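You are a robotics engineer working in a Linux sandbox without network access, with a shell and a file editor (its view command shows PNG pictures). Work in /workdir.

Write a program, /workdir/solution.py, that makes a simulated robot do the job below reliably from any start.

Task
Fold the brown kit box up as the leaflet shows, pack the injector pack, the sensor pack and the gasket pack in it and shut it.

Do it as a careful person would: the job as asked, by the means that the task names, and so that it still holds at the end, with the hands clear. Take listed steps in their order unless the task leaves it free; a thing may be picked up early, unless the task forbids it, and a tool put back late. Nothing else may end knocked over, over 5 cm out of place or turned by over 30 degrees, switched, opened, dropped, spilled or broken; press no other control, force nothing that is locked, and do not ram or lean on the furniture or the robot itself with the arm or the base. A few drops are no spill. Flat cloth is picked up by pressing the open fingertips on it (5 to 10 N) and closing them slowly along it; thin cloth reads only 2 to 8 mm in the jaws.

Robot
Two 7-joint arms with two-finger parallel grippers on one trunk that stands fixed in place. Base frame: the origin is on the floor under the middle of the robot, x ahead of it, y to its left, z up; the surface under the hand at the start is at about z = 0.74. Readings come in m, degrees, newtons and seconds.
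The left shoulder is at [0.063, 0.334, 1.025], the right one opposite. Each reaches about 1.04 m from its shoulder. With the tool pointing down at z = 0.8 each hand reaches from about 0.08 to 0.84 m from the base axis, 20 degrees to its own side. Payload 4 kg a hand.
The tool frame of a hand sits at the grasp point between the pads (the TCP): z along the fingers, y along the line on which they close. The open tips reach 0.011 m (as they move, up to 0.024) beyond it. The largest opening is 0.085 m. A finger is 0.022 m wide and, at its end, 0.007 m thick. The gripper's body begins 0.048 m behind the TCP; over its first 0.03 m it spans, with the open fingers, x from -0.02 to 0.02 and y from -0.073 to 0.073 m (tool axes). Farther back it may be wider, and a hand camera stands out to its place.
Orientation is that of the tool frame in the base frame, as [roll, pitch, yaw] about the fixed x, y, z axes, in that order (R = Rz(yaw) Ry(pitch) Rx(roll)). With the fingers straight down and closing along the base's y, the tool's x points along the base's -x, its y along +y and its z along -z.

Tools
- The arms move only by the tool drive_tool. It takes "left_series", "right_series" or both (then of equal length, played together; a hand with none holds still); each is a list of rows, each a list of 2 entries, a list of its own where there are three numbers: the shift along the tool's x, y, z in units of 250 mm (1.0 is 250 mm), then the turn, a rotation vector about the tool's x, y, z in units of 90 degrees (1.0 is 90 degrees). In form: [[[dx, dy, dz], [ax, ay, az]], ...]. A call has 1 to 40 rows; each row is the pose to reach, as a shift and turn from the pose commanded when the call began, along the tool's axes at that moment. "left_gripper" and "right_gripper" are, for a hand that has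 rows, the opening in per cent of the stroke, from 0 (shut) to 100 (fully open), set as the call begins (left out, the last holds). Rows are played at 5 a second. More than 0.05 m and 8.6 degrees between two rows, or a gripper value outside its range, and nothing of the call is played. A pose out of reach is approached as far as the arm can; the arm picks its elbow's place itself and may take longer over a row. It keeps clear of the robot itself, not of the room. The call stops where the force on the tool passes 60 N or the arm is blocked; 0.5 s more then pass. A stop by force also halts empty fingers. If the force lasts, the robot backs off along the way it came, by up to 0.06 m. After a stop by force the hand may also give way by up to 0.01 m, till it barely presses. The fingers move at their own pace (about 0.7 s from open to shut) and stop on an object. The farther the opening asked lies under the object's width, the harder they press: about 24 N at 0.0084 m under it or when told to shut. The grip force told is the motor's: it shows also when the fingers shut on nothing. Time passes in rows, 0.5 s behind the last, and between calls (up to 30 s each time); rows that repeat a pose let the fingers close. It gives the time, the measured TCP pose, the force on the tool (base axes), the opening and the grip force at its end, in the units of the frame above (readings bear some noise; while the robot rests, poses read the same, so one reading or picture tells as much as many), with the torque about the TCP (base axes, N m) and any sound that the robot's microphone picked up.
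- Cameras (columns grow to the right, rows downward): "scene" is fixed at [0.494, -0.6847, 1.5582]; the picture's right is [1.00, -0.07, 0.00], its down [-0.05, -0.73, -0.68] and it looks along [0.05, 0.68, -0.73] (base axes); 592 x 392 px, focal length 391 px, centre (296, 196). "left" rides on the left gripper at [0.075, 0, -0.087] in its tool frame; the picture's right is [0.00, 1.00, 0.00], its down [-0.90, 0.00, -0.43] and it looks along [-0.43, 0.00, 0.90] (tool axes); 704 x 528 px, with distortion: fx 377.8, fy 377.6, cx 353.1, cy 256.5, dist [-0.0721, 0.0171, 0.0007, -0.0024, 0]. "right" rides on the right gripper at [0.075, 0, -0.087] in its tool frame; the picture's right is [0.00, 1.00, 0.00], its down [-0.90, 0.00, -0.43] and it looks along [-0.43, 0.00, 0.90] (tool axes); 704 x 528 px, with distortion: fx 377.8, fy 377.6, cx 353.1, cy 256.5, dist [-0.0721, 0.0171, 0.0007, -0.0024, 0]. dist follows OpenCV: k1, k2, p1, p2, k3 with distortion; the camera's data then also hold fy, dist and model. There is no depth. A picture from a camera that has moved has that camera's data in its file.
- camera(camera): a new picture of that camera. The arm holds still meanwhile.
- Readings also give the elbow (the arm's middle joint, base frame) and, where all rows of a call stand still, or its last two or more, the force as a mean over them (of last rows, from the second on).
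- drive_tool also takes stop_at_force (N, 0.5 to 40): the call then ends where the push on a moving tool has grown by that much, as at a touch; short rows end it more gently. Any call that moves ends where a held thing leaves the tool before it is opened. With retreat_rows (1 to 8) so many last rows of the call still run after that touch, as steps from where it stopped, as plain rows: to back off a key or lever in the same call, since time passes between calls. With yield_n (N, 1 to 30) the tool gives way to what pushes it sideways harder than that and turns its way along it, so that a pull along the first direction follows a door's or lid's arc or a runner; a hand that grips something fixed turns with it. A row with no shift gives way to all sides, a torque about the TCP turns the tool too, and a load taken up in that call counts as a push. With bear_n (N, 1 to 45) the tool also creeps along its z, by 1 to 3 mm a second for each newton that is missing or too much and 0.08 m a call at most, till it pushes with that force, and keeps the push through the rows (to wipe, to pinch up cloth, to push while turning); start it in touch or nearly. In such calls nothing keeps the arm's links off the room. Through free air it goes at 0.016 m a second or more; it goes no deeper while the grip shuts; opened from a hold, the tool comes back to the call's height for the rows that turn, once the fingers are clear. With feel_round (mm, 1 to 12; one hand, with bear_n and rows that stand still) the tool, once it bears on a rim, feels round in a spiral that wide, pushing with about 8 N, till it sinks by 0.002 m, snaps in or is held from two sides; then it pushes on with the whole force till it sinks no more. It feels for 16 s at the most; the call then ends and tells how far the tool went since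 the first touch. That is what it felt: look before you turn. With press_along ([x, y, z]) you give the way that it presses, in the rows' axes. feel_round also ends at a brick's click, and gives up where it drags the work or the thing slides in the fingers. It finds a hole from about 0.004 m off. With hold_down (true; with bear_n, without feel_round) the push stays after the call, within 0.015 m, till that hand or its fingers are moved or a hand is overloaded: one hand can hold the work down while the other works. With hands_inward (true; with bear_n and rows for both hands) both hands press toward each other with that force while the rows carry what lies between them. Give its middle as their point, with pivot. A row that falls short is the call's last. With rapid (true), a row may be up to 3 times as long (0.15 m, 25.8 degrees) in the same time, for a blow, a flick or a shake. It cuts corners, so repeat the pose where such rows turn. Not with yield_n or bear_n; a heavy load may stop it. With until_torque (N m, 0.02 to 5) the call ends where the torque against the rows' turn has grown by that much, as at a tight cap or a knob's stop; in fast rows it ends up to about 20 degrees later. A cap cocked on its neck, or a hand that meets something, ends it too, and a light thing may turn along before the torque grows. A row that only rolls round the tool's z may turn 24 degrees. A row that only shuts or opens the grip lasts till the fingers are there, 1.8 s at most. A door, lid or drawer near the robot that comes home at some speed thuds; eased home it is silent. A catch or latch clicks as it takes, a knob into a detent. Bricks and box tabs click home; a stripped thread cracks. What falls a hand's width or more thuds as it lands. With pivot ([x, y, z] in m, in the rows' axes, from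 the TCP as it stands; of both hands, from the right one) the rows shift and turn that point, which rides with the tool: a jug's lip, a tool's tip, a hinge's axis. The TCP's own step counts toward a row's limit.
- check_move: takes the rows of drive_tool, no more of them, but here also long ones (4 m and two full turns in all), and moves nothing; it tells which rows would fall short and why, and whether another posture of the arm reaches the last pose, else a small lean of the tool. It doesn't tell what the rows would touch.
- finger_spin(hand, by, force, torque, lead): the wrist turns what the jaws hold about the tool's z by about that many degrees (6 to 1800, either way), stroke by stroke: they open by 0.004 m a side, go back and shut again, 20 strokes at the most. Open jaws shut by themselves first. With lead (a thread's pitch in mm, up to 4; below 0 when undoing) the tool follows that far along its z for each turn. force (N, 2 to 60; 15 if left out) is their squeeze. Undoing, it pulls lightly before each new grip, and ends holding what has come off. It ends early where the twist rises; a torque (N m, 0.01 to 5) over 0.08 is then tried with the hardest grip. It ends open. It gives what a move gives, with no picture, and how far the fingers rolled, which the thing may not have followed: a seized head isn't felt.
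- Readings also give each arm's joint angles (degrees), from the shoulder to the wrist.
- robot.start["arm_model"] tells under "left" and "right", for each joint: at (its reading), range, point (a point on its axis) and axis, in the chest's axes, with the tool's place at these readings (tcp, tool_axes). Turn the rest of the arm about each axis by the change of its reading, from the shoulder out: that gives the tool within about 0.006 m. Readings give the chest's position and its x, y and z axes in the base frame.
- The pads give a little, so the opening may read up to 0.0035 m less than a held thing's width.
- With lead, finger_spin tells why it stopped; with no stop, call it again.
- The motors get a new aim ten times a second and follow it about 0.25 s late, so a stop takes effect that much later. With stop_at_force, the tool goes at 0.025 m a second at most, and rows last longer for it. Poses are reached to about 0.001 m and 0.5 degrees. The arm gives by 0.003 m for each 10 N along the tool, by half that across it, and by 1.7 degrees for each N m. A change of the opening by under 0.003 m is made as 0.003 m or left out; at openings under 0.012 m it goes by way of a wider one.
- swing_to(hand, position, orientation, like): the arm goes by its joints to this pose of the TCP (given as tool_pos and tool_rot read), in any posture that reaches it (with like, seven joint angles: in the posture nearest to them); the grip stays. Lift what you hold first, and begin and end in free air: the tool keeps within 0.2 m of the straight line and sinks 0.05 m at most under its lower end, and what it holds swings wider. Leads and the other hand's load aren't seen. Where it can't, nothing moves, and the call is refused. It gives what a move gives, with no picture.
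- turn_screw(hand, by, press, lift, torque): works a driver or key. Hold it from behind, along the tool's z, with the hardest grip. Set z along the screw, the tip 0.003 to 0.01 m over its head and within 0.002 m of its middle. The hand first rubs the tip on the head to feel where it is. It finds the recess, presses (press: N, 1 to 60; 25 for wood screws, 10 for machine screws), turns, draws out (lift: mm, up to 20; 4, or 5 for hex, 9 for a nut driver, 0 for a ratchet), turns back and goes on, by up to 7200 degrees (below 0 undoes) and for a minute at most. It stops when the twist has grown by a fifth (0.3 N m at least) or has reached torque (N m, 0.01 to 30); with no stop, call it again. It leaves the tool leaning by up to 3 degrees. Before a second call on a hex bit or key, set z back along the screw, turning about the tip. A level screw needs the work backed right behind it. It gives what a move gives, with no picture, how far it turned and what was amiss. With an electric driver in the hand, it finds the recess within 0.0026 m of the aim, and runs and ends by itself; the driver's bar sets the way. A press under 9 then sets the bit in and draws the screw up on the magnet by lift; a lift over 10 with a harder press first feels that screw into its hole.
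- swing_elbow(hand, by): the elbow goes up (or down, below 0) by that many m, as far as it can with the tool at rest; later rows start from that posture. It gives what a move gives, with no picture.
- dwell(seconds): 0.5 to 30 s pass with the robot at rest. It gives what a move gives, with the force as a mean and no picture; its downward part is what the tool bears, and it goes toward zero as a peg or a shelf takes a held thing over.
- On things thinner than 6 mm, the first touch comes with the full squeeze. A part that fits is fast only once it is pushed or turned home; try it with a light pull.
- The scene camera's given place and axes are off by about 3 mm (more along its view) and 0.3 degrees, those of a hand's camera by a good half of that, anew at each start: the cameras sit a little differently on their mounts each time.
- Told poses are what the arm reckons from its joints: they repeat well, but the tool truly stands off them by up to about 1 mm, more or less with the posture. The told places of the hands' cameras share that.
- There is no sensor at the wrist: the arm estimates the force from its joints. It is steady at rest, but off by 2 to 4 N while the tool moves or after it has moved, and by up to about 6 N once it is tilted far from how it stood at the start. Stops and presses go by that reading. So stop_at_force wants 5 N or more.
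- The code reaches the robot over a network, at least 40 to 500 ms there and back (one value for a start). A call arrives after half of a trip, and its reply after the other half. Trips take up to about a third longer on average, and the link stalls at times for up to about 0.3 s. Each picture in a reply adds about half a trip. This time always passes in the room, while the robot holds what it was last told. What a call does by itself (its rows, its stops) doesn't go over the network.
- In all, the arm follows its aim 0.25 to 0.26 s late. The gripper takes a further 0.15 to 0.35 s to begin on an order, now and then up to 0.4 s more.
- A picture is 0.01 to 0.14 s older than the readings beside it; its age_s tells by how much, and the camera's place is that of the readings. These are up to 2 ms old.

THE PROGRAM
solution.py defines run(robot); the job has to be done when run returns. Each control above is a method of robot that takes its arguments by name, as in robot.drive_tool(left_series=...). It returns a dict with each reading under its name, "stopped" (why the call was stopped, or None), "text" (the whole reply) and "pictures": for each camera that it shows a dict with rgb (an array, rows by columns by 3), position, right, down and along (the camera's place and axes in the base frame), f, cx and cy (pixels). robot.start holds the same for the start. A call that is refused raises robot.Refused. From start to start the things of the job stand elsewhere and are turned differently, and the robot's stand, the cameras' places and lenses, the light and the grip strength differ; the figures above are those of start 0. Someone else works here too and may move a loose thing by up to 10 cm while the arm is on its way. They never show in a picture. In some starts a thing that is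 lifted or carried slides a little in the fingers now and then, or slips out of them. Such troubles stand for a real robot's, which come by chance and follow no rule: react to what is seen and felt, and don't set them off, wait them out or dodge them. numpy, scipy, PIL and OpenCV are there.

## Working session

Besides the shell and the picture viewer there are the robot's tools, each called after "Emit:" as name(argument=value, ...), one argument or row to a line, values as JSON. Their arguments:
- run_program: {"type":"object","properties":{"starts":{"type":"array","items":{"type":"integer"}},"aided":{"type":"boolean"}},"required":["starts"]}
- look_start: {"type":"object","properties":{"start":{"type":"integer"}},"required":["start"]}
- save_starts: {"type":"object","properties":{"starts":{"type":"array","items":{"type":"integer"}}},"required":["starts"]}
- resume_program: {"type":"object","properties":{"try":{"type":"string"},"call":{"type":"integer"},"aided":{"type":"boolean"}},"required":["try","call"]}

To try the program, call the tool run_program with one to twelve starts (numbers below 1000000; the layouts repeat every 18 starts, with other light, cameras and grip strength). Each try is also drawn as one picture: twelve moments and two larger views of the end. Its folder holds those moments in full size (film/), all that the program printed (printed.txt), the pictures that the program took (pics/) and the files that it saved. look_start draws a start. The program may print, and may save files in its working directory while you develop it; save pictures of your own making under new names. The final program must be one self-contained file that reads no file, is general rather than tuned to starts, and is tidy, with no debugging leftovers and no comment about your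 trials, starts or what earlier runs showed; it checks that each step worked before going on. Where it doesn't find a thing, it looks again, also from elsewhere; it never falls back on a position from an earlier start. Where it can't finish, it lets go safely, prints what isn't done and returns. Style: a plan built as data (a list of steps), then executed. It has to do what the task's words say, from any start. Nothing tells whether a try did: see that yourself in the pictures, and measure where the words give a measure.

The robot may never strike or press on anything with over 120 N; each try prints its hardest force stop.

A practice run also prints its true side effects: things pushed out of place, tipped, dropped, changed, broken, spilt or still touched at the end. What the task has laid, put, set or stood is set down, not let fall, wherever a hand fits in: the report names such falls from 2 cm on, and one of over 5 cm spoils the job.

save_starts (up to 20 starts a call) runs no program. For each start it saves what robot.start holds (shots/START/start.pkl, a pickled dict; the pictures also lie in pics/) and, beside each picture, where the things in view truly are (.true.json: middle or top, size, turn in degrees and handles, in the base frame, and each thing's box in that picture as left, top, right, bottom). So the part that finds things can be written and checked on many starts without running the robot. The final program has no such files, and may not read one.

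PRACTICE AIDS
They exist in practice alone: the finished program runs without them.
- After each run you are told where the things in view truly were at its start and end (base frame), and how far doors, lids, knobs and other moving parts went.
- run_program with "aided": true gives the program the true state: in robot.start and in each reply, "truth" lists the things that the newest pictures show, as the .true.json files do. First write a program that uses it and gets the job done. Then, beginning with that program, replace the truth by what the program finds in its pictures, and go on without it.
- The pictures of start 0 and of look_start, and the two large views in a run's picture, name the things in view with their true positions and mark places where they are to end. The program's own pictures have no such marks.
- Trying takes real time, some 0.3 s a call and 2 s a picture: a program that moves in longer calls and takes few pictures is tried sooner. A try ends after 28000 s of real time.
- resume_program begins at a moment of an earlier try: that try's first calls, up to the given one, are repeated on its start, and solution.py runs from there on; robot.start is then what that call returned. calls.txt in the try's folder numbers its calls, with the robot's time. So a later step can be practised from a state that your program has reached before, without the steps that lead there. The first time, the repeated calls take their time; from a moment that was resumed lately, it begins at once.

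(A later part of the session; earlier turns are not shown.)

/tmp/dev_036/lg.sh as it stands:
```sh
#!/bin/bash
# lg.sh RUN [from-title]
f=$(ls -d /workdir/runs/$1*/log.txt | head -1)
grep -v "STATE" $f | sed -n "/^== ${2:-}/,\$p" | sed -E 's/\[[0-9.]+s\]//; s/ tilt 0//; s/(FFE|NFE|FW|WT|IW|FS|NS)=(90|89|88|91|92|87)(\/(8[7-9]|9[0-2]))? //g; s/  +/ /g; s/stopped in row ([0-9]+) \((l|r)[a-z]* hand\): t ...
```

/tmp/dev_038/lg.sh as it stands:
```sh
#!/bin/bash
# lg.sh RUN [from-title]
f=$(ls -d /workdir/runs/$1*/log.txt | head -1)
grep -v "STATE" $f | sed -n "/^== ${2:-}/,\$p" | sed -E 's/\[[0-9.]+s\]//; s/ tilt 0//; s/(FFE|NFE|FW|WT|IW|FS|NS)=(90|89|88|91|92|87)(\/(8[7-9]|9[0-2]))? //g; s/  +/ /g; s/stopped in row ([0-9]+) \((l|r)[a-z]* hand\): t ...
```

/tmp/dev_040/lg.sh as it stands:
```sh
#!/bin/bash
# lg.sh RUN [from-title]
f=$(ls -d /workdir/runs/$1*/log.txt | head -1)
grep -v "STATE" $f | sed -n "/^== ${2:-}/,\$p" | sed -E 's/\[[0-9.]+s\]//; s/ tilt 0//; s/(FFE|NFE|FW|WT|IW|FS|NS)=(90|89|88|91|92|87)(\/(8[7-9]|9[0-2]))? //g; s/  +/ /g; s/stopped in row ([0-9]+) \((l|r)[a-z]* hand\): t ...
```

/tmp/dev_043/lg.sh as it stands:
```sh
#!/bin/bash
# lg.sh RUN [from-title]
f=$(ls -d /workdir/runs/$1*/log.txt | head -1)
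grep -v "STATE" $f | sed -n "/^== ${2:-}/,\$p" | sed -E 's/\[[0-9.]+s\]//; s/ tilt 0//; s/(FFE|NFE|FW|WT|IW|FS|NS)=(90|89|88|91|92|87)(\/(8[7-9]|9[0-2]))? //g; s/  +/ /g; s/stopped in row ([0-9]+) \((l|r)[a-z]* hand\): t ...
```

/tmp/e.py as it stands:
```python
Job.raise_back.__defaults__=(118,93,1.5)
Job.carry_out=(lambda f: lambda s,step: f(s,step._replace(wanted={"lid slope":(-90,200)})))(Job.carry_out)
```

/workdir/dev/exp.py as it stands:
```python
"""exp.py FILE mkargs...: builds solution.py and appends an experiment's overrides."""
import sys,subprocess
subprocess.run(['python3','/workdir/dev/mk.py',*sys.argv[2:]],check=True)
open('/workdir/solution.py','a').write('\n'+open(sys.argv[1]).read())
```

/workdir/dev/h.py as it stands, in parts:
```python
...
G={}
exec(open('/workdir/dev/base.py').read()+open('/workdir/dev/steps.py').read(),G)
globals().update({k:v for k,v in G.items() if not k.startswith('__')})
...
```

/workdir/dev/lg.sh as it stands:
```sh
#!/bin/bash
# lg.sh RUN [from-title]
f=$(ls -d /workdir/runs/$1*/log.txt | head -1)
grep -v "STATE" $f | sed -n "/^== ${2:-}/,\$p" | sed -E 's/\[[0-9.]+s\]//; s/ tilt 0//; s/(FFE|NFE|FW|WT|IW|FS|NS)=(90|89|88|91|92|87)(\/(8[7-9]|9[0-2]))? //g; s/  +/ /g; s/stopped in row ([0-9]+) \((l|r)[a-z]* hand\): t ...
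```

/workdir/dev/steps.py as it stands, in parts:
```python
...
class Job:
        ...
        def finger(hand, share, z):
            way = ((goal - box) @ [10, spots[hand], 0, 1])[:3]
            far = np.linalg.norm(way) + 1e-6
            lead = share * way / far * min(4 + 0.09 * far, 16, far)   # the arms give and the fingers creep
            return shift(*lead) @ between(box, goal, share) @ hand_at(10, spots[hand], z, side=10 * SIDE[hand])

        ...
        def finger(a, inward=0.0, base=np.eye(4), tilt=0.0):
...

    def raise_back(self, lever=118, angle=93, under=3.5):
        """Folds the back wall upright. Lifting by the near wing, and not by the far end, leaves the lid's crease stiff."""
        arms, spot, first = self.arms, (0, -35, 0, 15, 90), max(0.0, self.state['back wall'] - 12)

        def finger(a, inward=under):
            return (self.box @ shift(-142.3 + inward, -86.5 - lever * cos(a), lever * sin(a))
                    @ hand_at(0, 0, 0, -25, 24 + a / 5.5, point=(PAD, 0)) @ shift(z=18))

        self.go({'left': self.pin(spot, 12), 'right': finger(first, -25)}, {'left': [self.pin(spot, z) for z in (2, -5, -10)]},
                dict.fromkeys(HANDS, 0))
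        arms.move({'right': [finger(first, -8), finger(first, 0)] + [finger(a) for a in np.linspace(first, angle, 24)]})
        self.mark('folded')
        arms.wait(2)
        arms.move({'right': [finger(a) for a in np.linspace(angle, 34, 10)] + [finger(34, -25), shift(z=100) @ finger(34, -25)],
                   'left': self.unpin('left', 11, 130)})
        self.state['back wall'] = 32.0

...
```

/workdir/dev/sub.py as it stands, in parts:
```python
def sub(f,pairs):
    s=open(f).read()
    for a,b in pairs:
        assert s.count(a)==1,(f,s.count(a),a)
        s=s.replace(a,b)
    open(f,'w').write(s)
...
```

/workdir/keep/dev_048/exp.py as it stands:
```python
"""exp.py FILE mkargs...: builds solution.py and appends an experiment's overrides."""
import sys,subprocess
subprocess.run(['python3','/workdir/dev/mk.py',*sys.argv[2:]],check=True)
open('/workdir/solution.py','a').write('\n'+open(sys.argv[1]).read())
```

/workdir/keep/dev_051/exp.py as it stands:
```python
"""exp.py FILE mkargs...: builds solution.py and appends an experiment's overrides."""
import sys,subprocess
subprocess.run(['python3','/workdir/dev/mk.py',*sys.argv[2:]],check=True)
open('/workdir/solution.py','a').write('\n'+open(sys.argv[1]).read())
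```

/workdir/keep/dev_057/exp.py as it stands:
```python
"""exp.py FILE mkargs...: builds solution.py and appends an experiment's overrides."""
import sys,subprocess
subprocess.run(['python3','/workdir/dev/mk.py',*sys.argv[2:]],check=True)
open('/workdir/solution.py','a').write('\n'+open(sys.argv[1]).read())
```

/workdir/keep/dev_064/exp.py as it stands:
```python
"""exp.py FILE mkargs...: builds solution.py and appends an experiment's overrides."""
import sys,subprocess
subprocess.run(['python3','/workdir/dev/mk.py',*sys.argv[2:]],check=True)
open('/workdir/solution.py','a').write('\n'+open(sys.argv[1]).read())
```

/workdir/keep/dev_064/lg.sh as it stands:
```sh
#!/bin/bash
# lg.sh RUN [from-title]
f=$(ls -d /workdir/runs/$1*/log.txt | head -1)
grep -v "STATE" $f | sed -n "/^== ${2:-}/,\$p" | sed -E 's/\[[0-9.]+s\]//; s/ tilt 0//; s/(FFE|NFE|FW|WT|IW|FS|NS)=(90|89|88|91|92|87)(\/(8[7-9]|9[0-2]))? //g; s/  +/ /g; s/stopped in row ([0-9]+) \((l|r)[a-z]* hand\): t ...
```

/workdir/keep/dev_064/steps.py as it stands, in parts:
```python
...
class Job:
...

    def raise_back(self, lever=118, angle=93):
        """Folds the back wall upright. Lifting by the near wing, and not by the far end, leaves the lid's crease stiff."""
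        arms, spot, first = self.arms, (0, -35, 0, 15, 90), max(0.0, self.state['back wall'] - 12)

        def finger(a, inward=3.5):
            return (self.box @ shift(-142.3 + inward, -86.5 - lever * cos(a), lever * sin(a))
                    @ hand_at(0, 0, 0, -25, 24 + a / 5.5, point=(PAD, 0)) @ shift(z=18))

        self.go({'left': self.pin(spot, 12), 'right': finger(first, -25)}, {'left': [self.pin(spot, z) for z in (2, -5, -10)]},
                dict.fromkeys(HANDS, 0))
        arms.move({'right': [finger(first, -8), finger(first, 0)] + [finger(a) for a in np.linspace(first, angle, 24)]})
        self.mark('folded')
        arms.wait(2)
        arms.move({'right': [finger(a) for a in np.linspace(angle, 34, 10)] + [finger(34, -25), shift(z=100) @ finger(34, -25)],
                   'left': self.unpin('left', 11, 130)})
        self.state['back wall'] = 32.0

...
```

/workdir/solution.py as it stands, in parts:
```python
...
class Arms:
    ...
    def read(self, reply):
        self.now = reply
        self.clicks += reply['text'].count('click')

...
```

Emit:
resume_program(
  try="068_start117",
  call=132,
  aided=true,
)

```text
start 117: the program ran to its end; ended at 332 s after 15 calls; force stops 0; side effects: none; picture: runs/069_start117/film.png
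truly, at the start (base frame, m): brown kit box middle [0.568, 0.148, 0.741], turned 172.0 degrees; injector pack middle [0.761, 0.376, 0.753], turned 131.0 degrees; brown kit box inside top [0.568, 0.146, 0.743], turned 172.0 degrees; sensor pack middle [0.475, 0.437, 0.753], turned 146.0 degrees; gasket pack middle [0.579, -0.333, 0.75], turned -49.0 degrees; brown kit box right front ear middle [0.457, 0.277, 0.741], turned to -0.0 degrees (shut 90.0, open 0.0); brown kit box right side middle [0.441, 0.166, 0.741], turned to 0.0 degrees (shut 90.0, open 0.0); brown kit box front wall middle [0.584, 0.26, 0.741], turned to -0.0 degrees (shut 90.0, open 0.0); brown kit box wall top middle [0.588, 0.29, 0.741], turned to -0.0 degrees (shut 90.0, open 0.0); brown kit box inner wall middle [0.592, 0.319, 0.741], turned to -0.0 degrees (shut 90.0, open 0.0); brown kit box right lid wing middle [0.42, -0.058, 0.741], turned to 0.0 degrees (shut 90.0, open 0.0); brown kit box right back ear middle [0.425, 0.054, 0.741], turned to 0.0 degrees (shut 90.0, open 0.0); brown kit box lid middle [0.537, -0.071, 0.741], turned to 0.0 degrees (shut 90.0, open 0.0); brown kit box back wall middle [0.552, 0.036, 0.741], turned to -0.0 degrees (shut 90.0, open 0.0); brown kit box lid flap middle [0.522, -0.174, 0.741], turned to 0.0 degrees (shut 90.0, open 0.0); brown kit box left front ear middle [0.71, 0.241, 0.741], turned to -0.0 degrees (shut 90.0, open 0.0)
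truly, at the end (base frame, m): brown kit box middle [0.525, 0.099, 0.741], turned -179.0 degrees; injector pack middle [0.761, 0.376, 0.753], turned 131.0 degrees; brown kit box inside top [0.525, 0.097, 0.743], turned -179.0 degrees; sensor pack middle [0.475, 0.437, 0.753], turned 146.0 degrees; gasket pack middle [0.514, -0.399, 0.75], turned 0.0 degrees; brown kit box wall top middle [0.523, 0.182, 0.795], turned to 90.1 degrees (shut 90.0, open 0.0); brown kit box front wall middle [0.523, 0.185, 0.768], turned to 89.5 degrees (shut 90.0, open 0.0); brown kit box inner wall middle [0.523, 0.178, 0.768], turned to 89.1 degrees (shut 90.0, open 0.0); brown kit box left front ear middle [0.595, 0.183, 0.768], turned to 89.6 degrees (shut 90.0, open 0.0); brown kit box left back ear middle [0.599, 0.015, 0.768], turned to 87.3 degrees (shut 90.0, open 0.0); brown kit box right back ear middle [0.454, 0.013, 0.768], turned to 87.0 degrees (shut 90.0, open 0.0); brown kit box back wall middle [0.527, -0.014, 0.745], turned to 8.4 degrees (shut 90.0, open 0.0); brown kit box lid middle [0.529, -0.122, 0.757], turned to -3.1 degrees (shut 90.0, open 0.0); brown kit box left side middle [0.626, 0.1, 0.768], turned to 89.5 degrees (shut 90.0, open 0.0); brown kit box left lid wing middle [0.646, -0.123, 0.757], turned to 0.1 degrees (shut 90.0, open 0.0); brown kit box right side middle [0.423, 0.097, 0.768], turned to 89.4 degrees (shut 90.0, open 0.0)
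truly, parts that move: brown kit box right front ear turns from 90 (shut) to 0 (open) degrees: -0 at the start, -34.8 to 152.5 on the way, 89.6 at the end; brown kit box right side turns from 90 (shut) to 0 (open) degrees: 0 at the start, 0 to 148.5 on the way, 89.4 at the end; brown kit box front wall turns from 90 (shut) to 0 (open) degrees: -0 at the start, -0 to 90.5 on the way, 89.5 at the end; brown kit box wall top turns from 90 (shut) to 0 (open) degrees: -0 at the start, -0 to 98.4 on the way, 90.1 at the end; brown kit box inner wall turns from 90 (shut) to 0 (open) degrees: -0 at the start, -0 to 109.2 on the way, 89.1 at the end; brown kit box right lid wing turns from 90 (shut) to 0 (open) degrees: 0 at the start, 0 to 0.5 on the way, 0.5 at the end; brown kit box right back ear turns from 90 (shut) to 0 (open) degrees: 0 at the start, -34.7 to 151.2 on the way, 87 at the end; brown kit box lid turns from 90 (shut) to 0 (open) degrees: 0 at the start, -3.1 to 0 on the way, -3.1 at the end
The box is folded, packed and shut.
```

```bash
cd /workdir; sed -i 's/93,1.5/93,7.5/' /tmp/e.py; python3 dev/exp.py /tmp/e.py "resume=068_start117:fold the back wall" "last=fold the back wall up"
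```

```text
resume 068_start117 call 132
1424 lines
```

Emit:
resume_program(
  try="068_start117",
  call=132,
  aided=true,
)

```text
start 117: the program ran to its end; ended at 332 s after 15 calls; force stops 0; side effects: none; picture: runs/070_start117/film.png
truly, at the start (base frame, m): brown kit box middle [0.568, 0.148, 0.741], turned 172.0 degrees; injector pack middle [0.761, 0.376, 0.753], turned 131.0 degrees; brown kit box inside top [0.568, 0.146, 0.743], turned 172.0 degrees; sensor pack middle [0.475, 0.437, 0.753], turned 146.0 degrees; gasket pack middle [0.579, -0.333, 0.75], turned -49.0 degrees; brown kit box right front ear middle [0.457, 0.277, 0.741], turned to -0.0 degrees (shut 90.0, open 0.0); brown kit box right side middle [0.441, 0.166, 0.741], turned to 0.0 degrees (shut 90.0, open 0.0); brown kit box front wall middle [0.584, 0.26, 0.741], turned to -0.0 degrees (shut 90.0, open 0.0); brown kit box wall top middle [0.588, 0.29, 0.741], turned to -0.0 degrees (shut 90.0, open 0.0); brown kit box inner wall middle [0.592, 0.319, 0.741], turned to -0.0 degrees (shut 90.0, open 0.0); brown kit box right lid wing middle [0.42, -0.058, 0.741], turned to 0.0 degrees (shut 90.0, open 0.0); brown kit box right back ear middle [0.425, 0.054, 0.741], turned to 0.0 degrees (shut 90.0, open 0.0); brown kit box lid middle [0.537, -0.071, 0.741], turned to 0.0 degrees (shut 90.0, open 0.0); brown kit box back wall middle [0.552, 0.036, 0.741], turned to -0.0 degrees (shut 90.0, open 0.0); brown kit box lid flap middle [0.522, -0.174, 0.741], turned to 0.0 degrees (shut 90.0, open 0.0); brown kit box left front ear middle [0.71, 0.241, 0.741], turned to -0.0 degrees (shut 90.0, open 0.0)
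truly, at the end (base frame, m): brown kit box middle [0.526, 0.099, 0.741], turned -178.0 degrees; injector pack middle [0.761, 0.376, 0.753], turned 131.0 degrees; brown kit box inside top [0.526, 0.097, 0.743], turned -178.0 degrees; sensor pack middle [0.475, 0.437, 0.753], turned 146.0 degrees; gasket pack middle [0.514, -0.399, 0.75], turned 0.0 degrees; brown kit box lid flap middle [0.536, -0.182, 0.879], turned to 0.0 degrees (shut 90.0, open 0.0); brown kit box lid middle [0.533, -0.098, 0.819], turned to -0.5 degrees (shut 90.0, open 0.0); brown kit box wall top middle [0.523, 0.182, 0.795], turned to 90.0 degrees (shut 90.0, open 0.0); brown kit box left lid wing middle [0.651, -0.096, 0.821], turned to 0.1 degrees (shut 90.0, open 0.0); brown kit box right lid wing middle [0.416, -0.104, 0.822], turned to 1.5 degrees (shut 90.0, open 0.0); brown kit box front wall middle [0.523, 0.186, 0.768], turned to 89.5 degrees (shut 90.0, open 0.0); brown kit box inner wall middle [0.523, 0.179, 0.768], turned to 89.2 degrees (shut 90.0, open 0.0); brown kit box left front ear middle [0.595, 0.185, 0.768], turned to 89.6 degrees (shut 90.0, open 0.0); brown kit box left back ear middle [0.602, 0.017, 0.768], turned to 87.3 degrees (shut 90.0, open 0.0); brown kit box back wall middle [0.53, -0.009, 0.757], turned to 35.5 degrees (shut 90.0, open 0.0); brown kit box right back ear middle [0.457, 0.012, 0.768], turned to 87.0 degrees (shut 90.0, open 0.0)
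truly, parts that move: brown kit box right front ear turns from 90 (shut) to 0 (open) degrees: -0 at the start, -0 to -0 on the way, -0 at the end; brown kit box right side turns from 90 (shut) to 0 (open) degrees: 0 at the start, 0 to 89.4 on the way, 89.4 at the end; brown kit box front wall turns from 90 (shut) to 0 (open) degrees: -0 at the start, -0 to 89.5 on the way, 89.5 at the end; brown kit box wall top turns from 90 (shut) to 0 (open) degrees: -0 at the start, -0 to 91.1 on the way, 90 at the end; brown kit box inner wall turns from 90 (shut) to 0 (open) degrees: -0 at the start, -0 to 89.5 on the way, 89.2 at the end; brown kit box right lid wing turns from 90 (shut) to 0 (open) degrees: 0 at the start, 0 to 7.1 on the way, 1.5 at the end; brown kit box right back ear turns from 90 (shut) to 0 (open) degrees: 0 at the start, 0 to 90 on the way, 87 at the end; brown kit box lid turns from 90 (shut) to 0 (open) degrees: 0 at the start, -0.5 to 6.1 on the way, -0.5 at the end
The box is folded, packed and shut.
```

```bash
cd /workdir; dev/lg.sh 069; dev/lg.sh 070
```

```text
== fold the back wall up #132 t=296 edge=402.0
 front #135 t=302 FBE=87 NBE=87 box [ 1.6 -0.1] 0.2 l[-1 0 2]g9.6 r[2 3 1]g85.2
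 fit #140 t=309 0.91 at (122,100,0.0) err (0.8,1.0,0.0) FBE=88/87 NBE=89/87 
 folded #142 t=322 BW=8 FBE=87 NBE=87 box [ 2.2 -2. ] 1.0 l[-1 2 16]g0.0 r[0 1 3]g0.0
 fit #147 t=332 0.90 at (123,100,1.1) err (0.0,0.6,0.1) FBE=88/87 NBE=89/87 BW=6/8 L=-0/-3 
>> The box is folded, packed and shut.
== fold the back wall up #132 t=296 edge=402.0
 front #135 t=302 FBE=87 NBE=87 box [ 1.6 -1.1] 0.2 l[-1 0 0]g9.6 r[2 2 1]g85.2
 fit #140 t=309 0.90 at (122,101,0.0) err (0.2,0.8,0.0) FBE=88/87 NBE=89/87 
 folded #142 t=322 BW=90 FBE=90 L=6 NBE=90 NWG=7 box [ 3.8 -2.8] 2.0 l[ 0 0 16]g0.0 r[-6 -3 0]g0.0
 fit #147 t=332 0.90 at (124,100,2.0) err (0.5,1.1,0.0) FBE=88/87 NBE=88/87 BW=34/36 
>> The box is folded, packed and shut.
```

```bash
cd /workdir; python3 - <<'E'
exec(open('/workdir/dev/sub.py').read())
sub('/workdir/dev/steps.py',[("def raise_back(self, lever=118, angle=93, under=3.5):","def raise_back(self, lever=118, angle=93):"),("def finger(a, inward=under):","def finger(a, inward=6.5):")])
E
python3 dev/mk.py final; cp solution.py keep/final_071.py; diff keep/final_063.py solution.py; CL=35 python3 dev/fake.py 2>&1 | tail -4; python3 dev/mk.py final; cmp solution.py keep/final_071.py
```

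```text
1283 lines
143a144
>         self.gains = {}                                # each camera's white balance
223c224,227
<         return View(self.robot.camera(camera=hand)['pictures'][hand], self.mount[hand])
---
>         picture = self.robot.camera(camera=hand)['pictures'][hand]
>         if hand not in self.gains:
>             self.gains[hand] = white_balance(picture)
>         return View(picture, self.mount[hand], self.gains[hand])
324c328
<     'injector pack': Pack((90, 40, 27), (8, 29), 0.68, 0.3, (-22, -49.5)),
---
>     'injector pack': Pack((90, 40, 27), (8, 31), 0.68, 0.3, (-22, -49.5)),
326c330
<     'gasket pack': Pack((75, 52, 20), (41, 65), 0.55, 0.26, (44, 8)),
---
>     'gasket pack': Pack((75, 52, 20), (44, 65), 0.39, 0.26, (44, 8)),
334a339,345
> def white_balance(picture):
>     """Gains that take out a camera's colour cast. It shows, overstated, on the dark grey gripper in the lower corners."""
>     corners = picture['rgb'][-58:, np.r_[20:130, -124:-14]]
>     grey = corners[corners.mean(2) < 50].mean(0)
>     return (grey.mean() / grey) ** 0.6
> 
> 
336c347
<     """A picture of a hand's camera, freed of distortion."""
---
>     """A picture of a hand's camera, freed of distortion and colour cast."""
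339c350
<     def __init__(self, picture, mount=(0, 0, 0)):
---
>     def __init__(self, picture, mount=(0, 0, 0), gains=1):
341c352
<         rgb = cv2.undistort(picture['rgb'], lens, np.array(picture.get('dist', np.zeros(5)), float)).astype(np.float32)
---
>         rgb = np.float32(cv2.undistort(picture['rgb'], lens, np.array(picture.get('dist', np.zeros(5)), float)) * gains)
354c365
<         self.table = (abs(self.hsv[..., 0] - 207) < 22) & (self.hsv[..., 1] > 0.22) & (self.hsv[..., 2] > 0.15)
---
>         self.table = (abs(self.hsv[..., 0] - 207) < 22) & (self.hsv[..., 1] > 0.15) & (abs(self.hsv[..., 2] - 0.55) < 0.4)
514c525
<     Returns the frame, how well it is filled, and its contrast."""
---
>     Returns the frame and how well it is filled and outlined: 1 at best."""
528c539,540
<     return frame(best), score(best) / area, min(view.contrast(evidence, solid)[0] for view, evidence in zip(views, maps))
---
>     contrast = min(view.contrast(evidence, solid)[0] for view, evidence in zip(views, maps))
>     return frame(best), max(contrast, 0) * score(best) / area
541,543c553,555
<             frame, fill, contrast = fit_pack([view], [evidence], pack, lying(pack, *spot, 0), rests(pack, tumbled), FLAT)
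<             if frame[0, 3] > edge and contrast > 0.2 and fill > 0.5:
<                 found.append((fill, frame))
---
>             frame, fit = fit_pack([view], [evidence], pack, lying(pack, *spot, 0), rests(pack, tumbled), FLAT)
>             if frame[0, 3] > edge and abs(frame[1, 3]) < 625 and fit > 0.22:
>                 found.append((fit, frame))
631a644,646
>     def seek(self, name):
>         return any(self.note_packs([name]) for _ in self.overviews())
> 
928c943
<         def finger(a, inward=3.5):
---
>         def finger(a, inward=6.5):
1035,1036c1050,1051
<         for _ in range(5):
<             if not seen and not any(self.note_packs([name]) for _ in self.overviews()):
---
>         for away in (0, 0, 40, 70, 20):
>             if not seen and not self.seek(name):
1040c1055
<             hover = within_reach(hand, shift(z=100) @ self.grasp_for(hand, name).pose)
---
>             hover = within_reach(hand, shift(0, away * SIDE[hand], 100) @ self.grasp_for(hand, name).pose)
1053a1069,1072
> 
>         def still_there():
>             return attempt > 2 or apart(frame, find_held(arms.view(hand), PACKS[name], frame))[0] < 13
> 
1061c1080
<             if arms.tried({hand: [pose]}, stop_at_force=GENTLE):
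---
>             if still_there() and arms.tried({hand: [pose]}, stop_at_force=GENTLE):
1064c1083
<                 if self.holding() and (attempt > 2 or apart(frame, find_held(arms.view(hand), PACKS[name], frame))[0] < 13):
---
>                 if self.holding() and still_there():
1129a1149,1150
>         if name not in self.packs:
>             self.seek(name)
--- 16 edge 403 The box is folded, packed and shut.
   t=521 calls=175 sen>[638. 440.] inj>[511.  -0.] sen>[491.  66.] gas>[577.  57.]
--- 17 edge 403 The box is folded, packed and shut.
   t=520 calls=177 sen>[538. 460.] inj>[511.  -0.] sen>[491.  66.] gas>[577.  57.]
1283 lines
```

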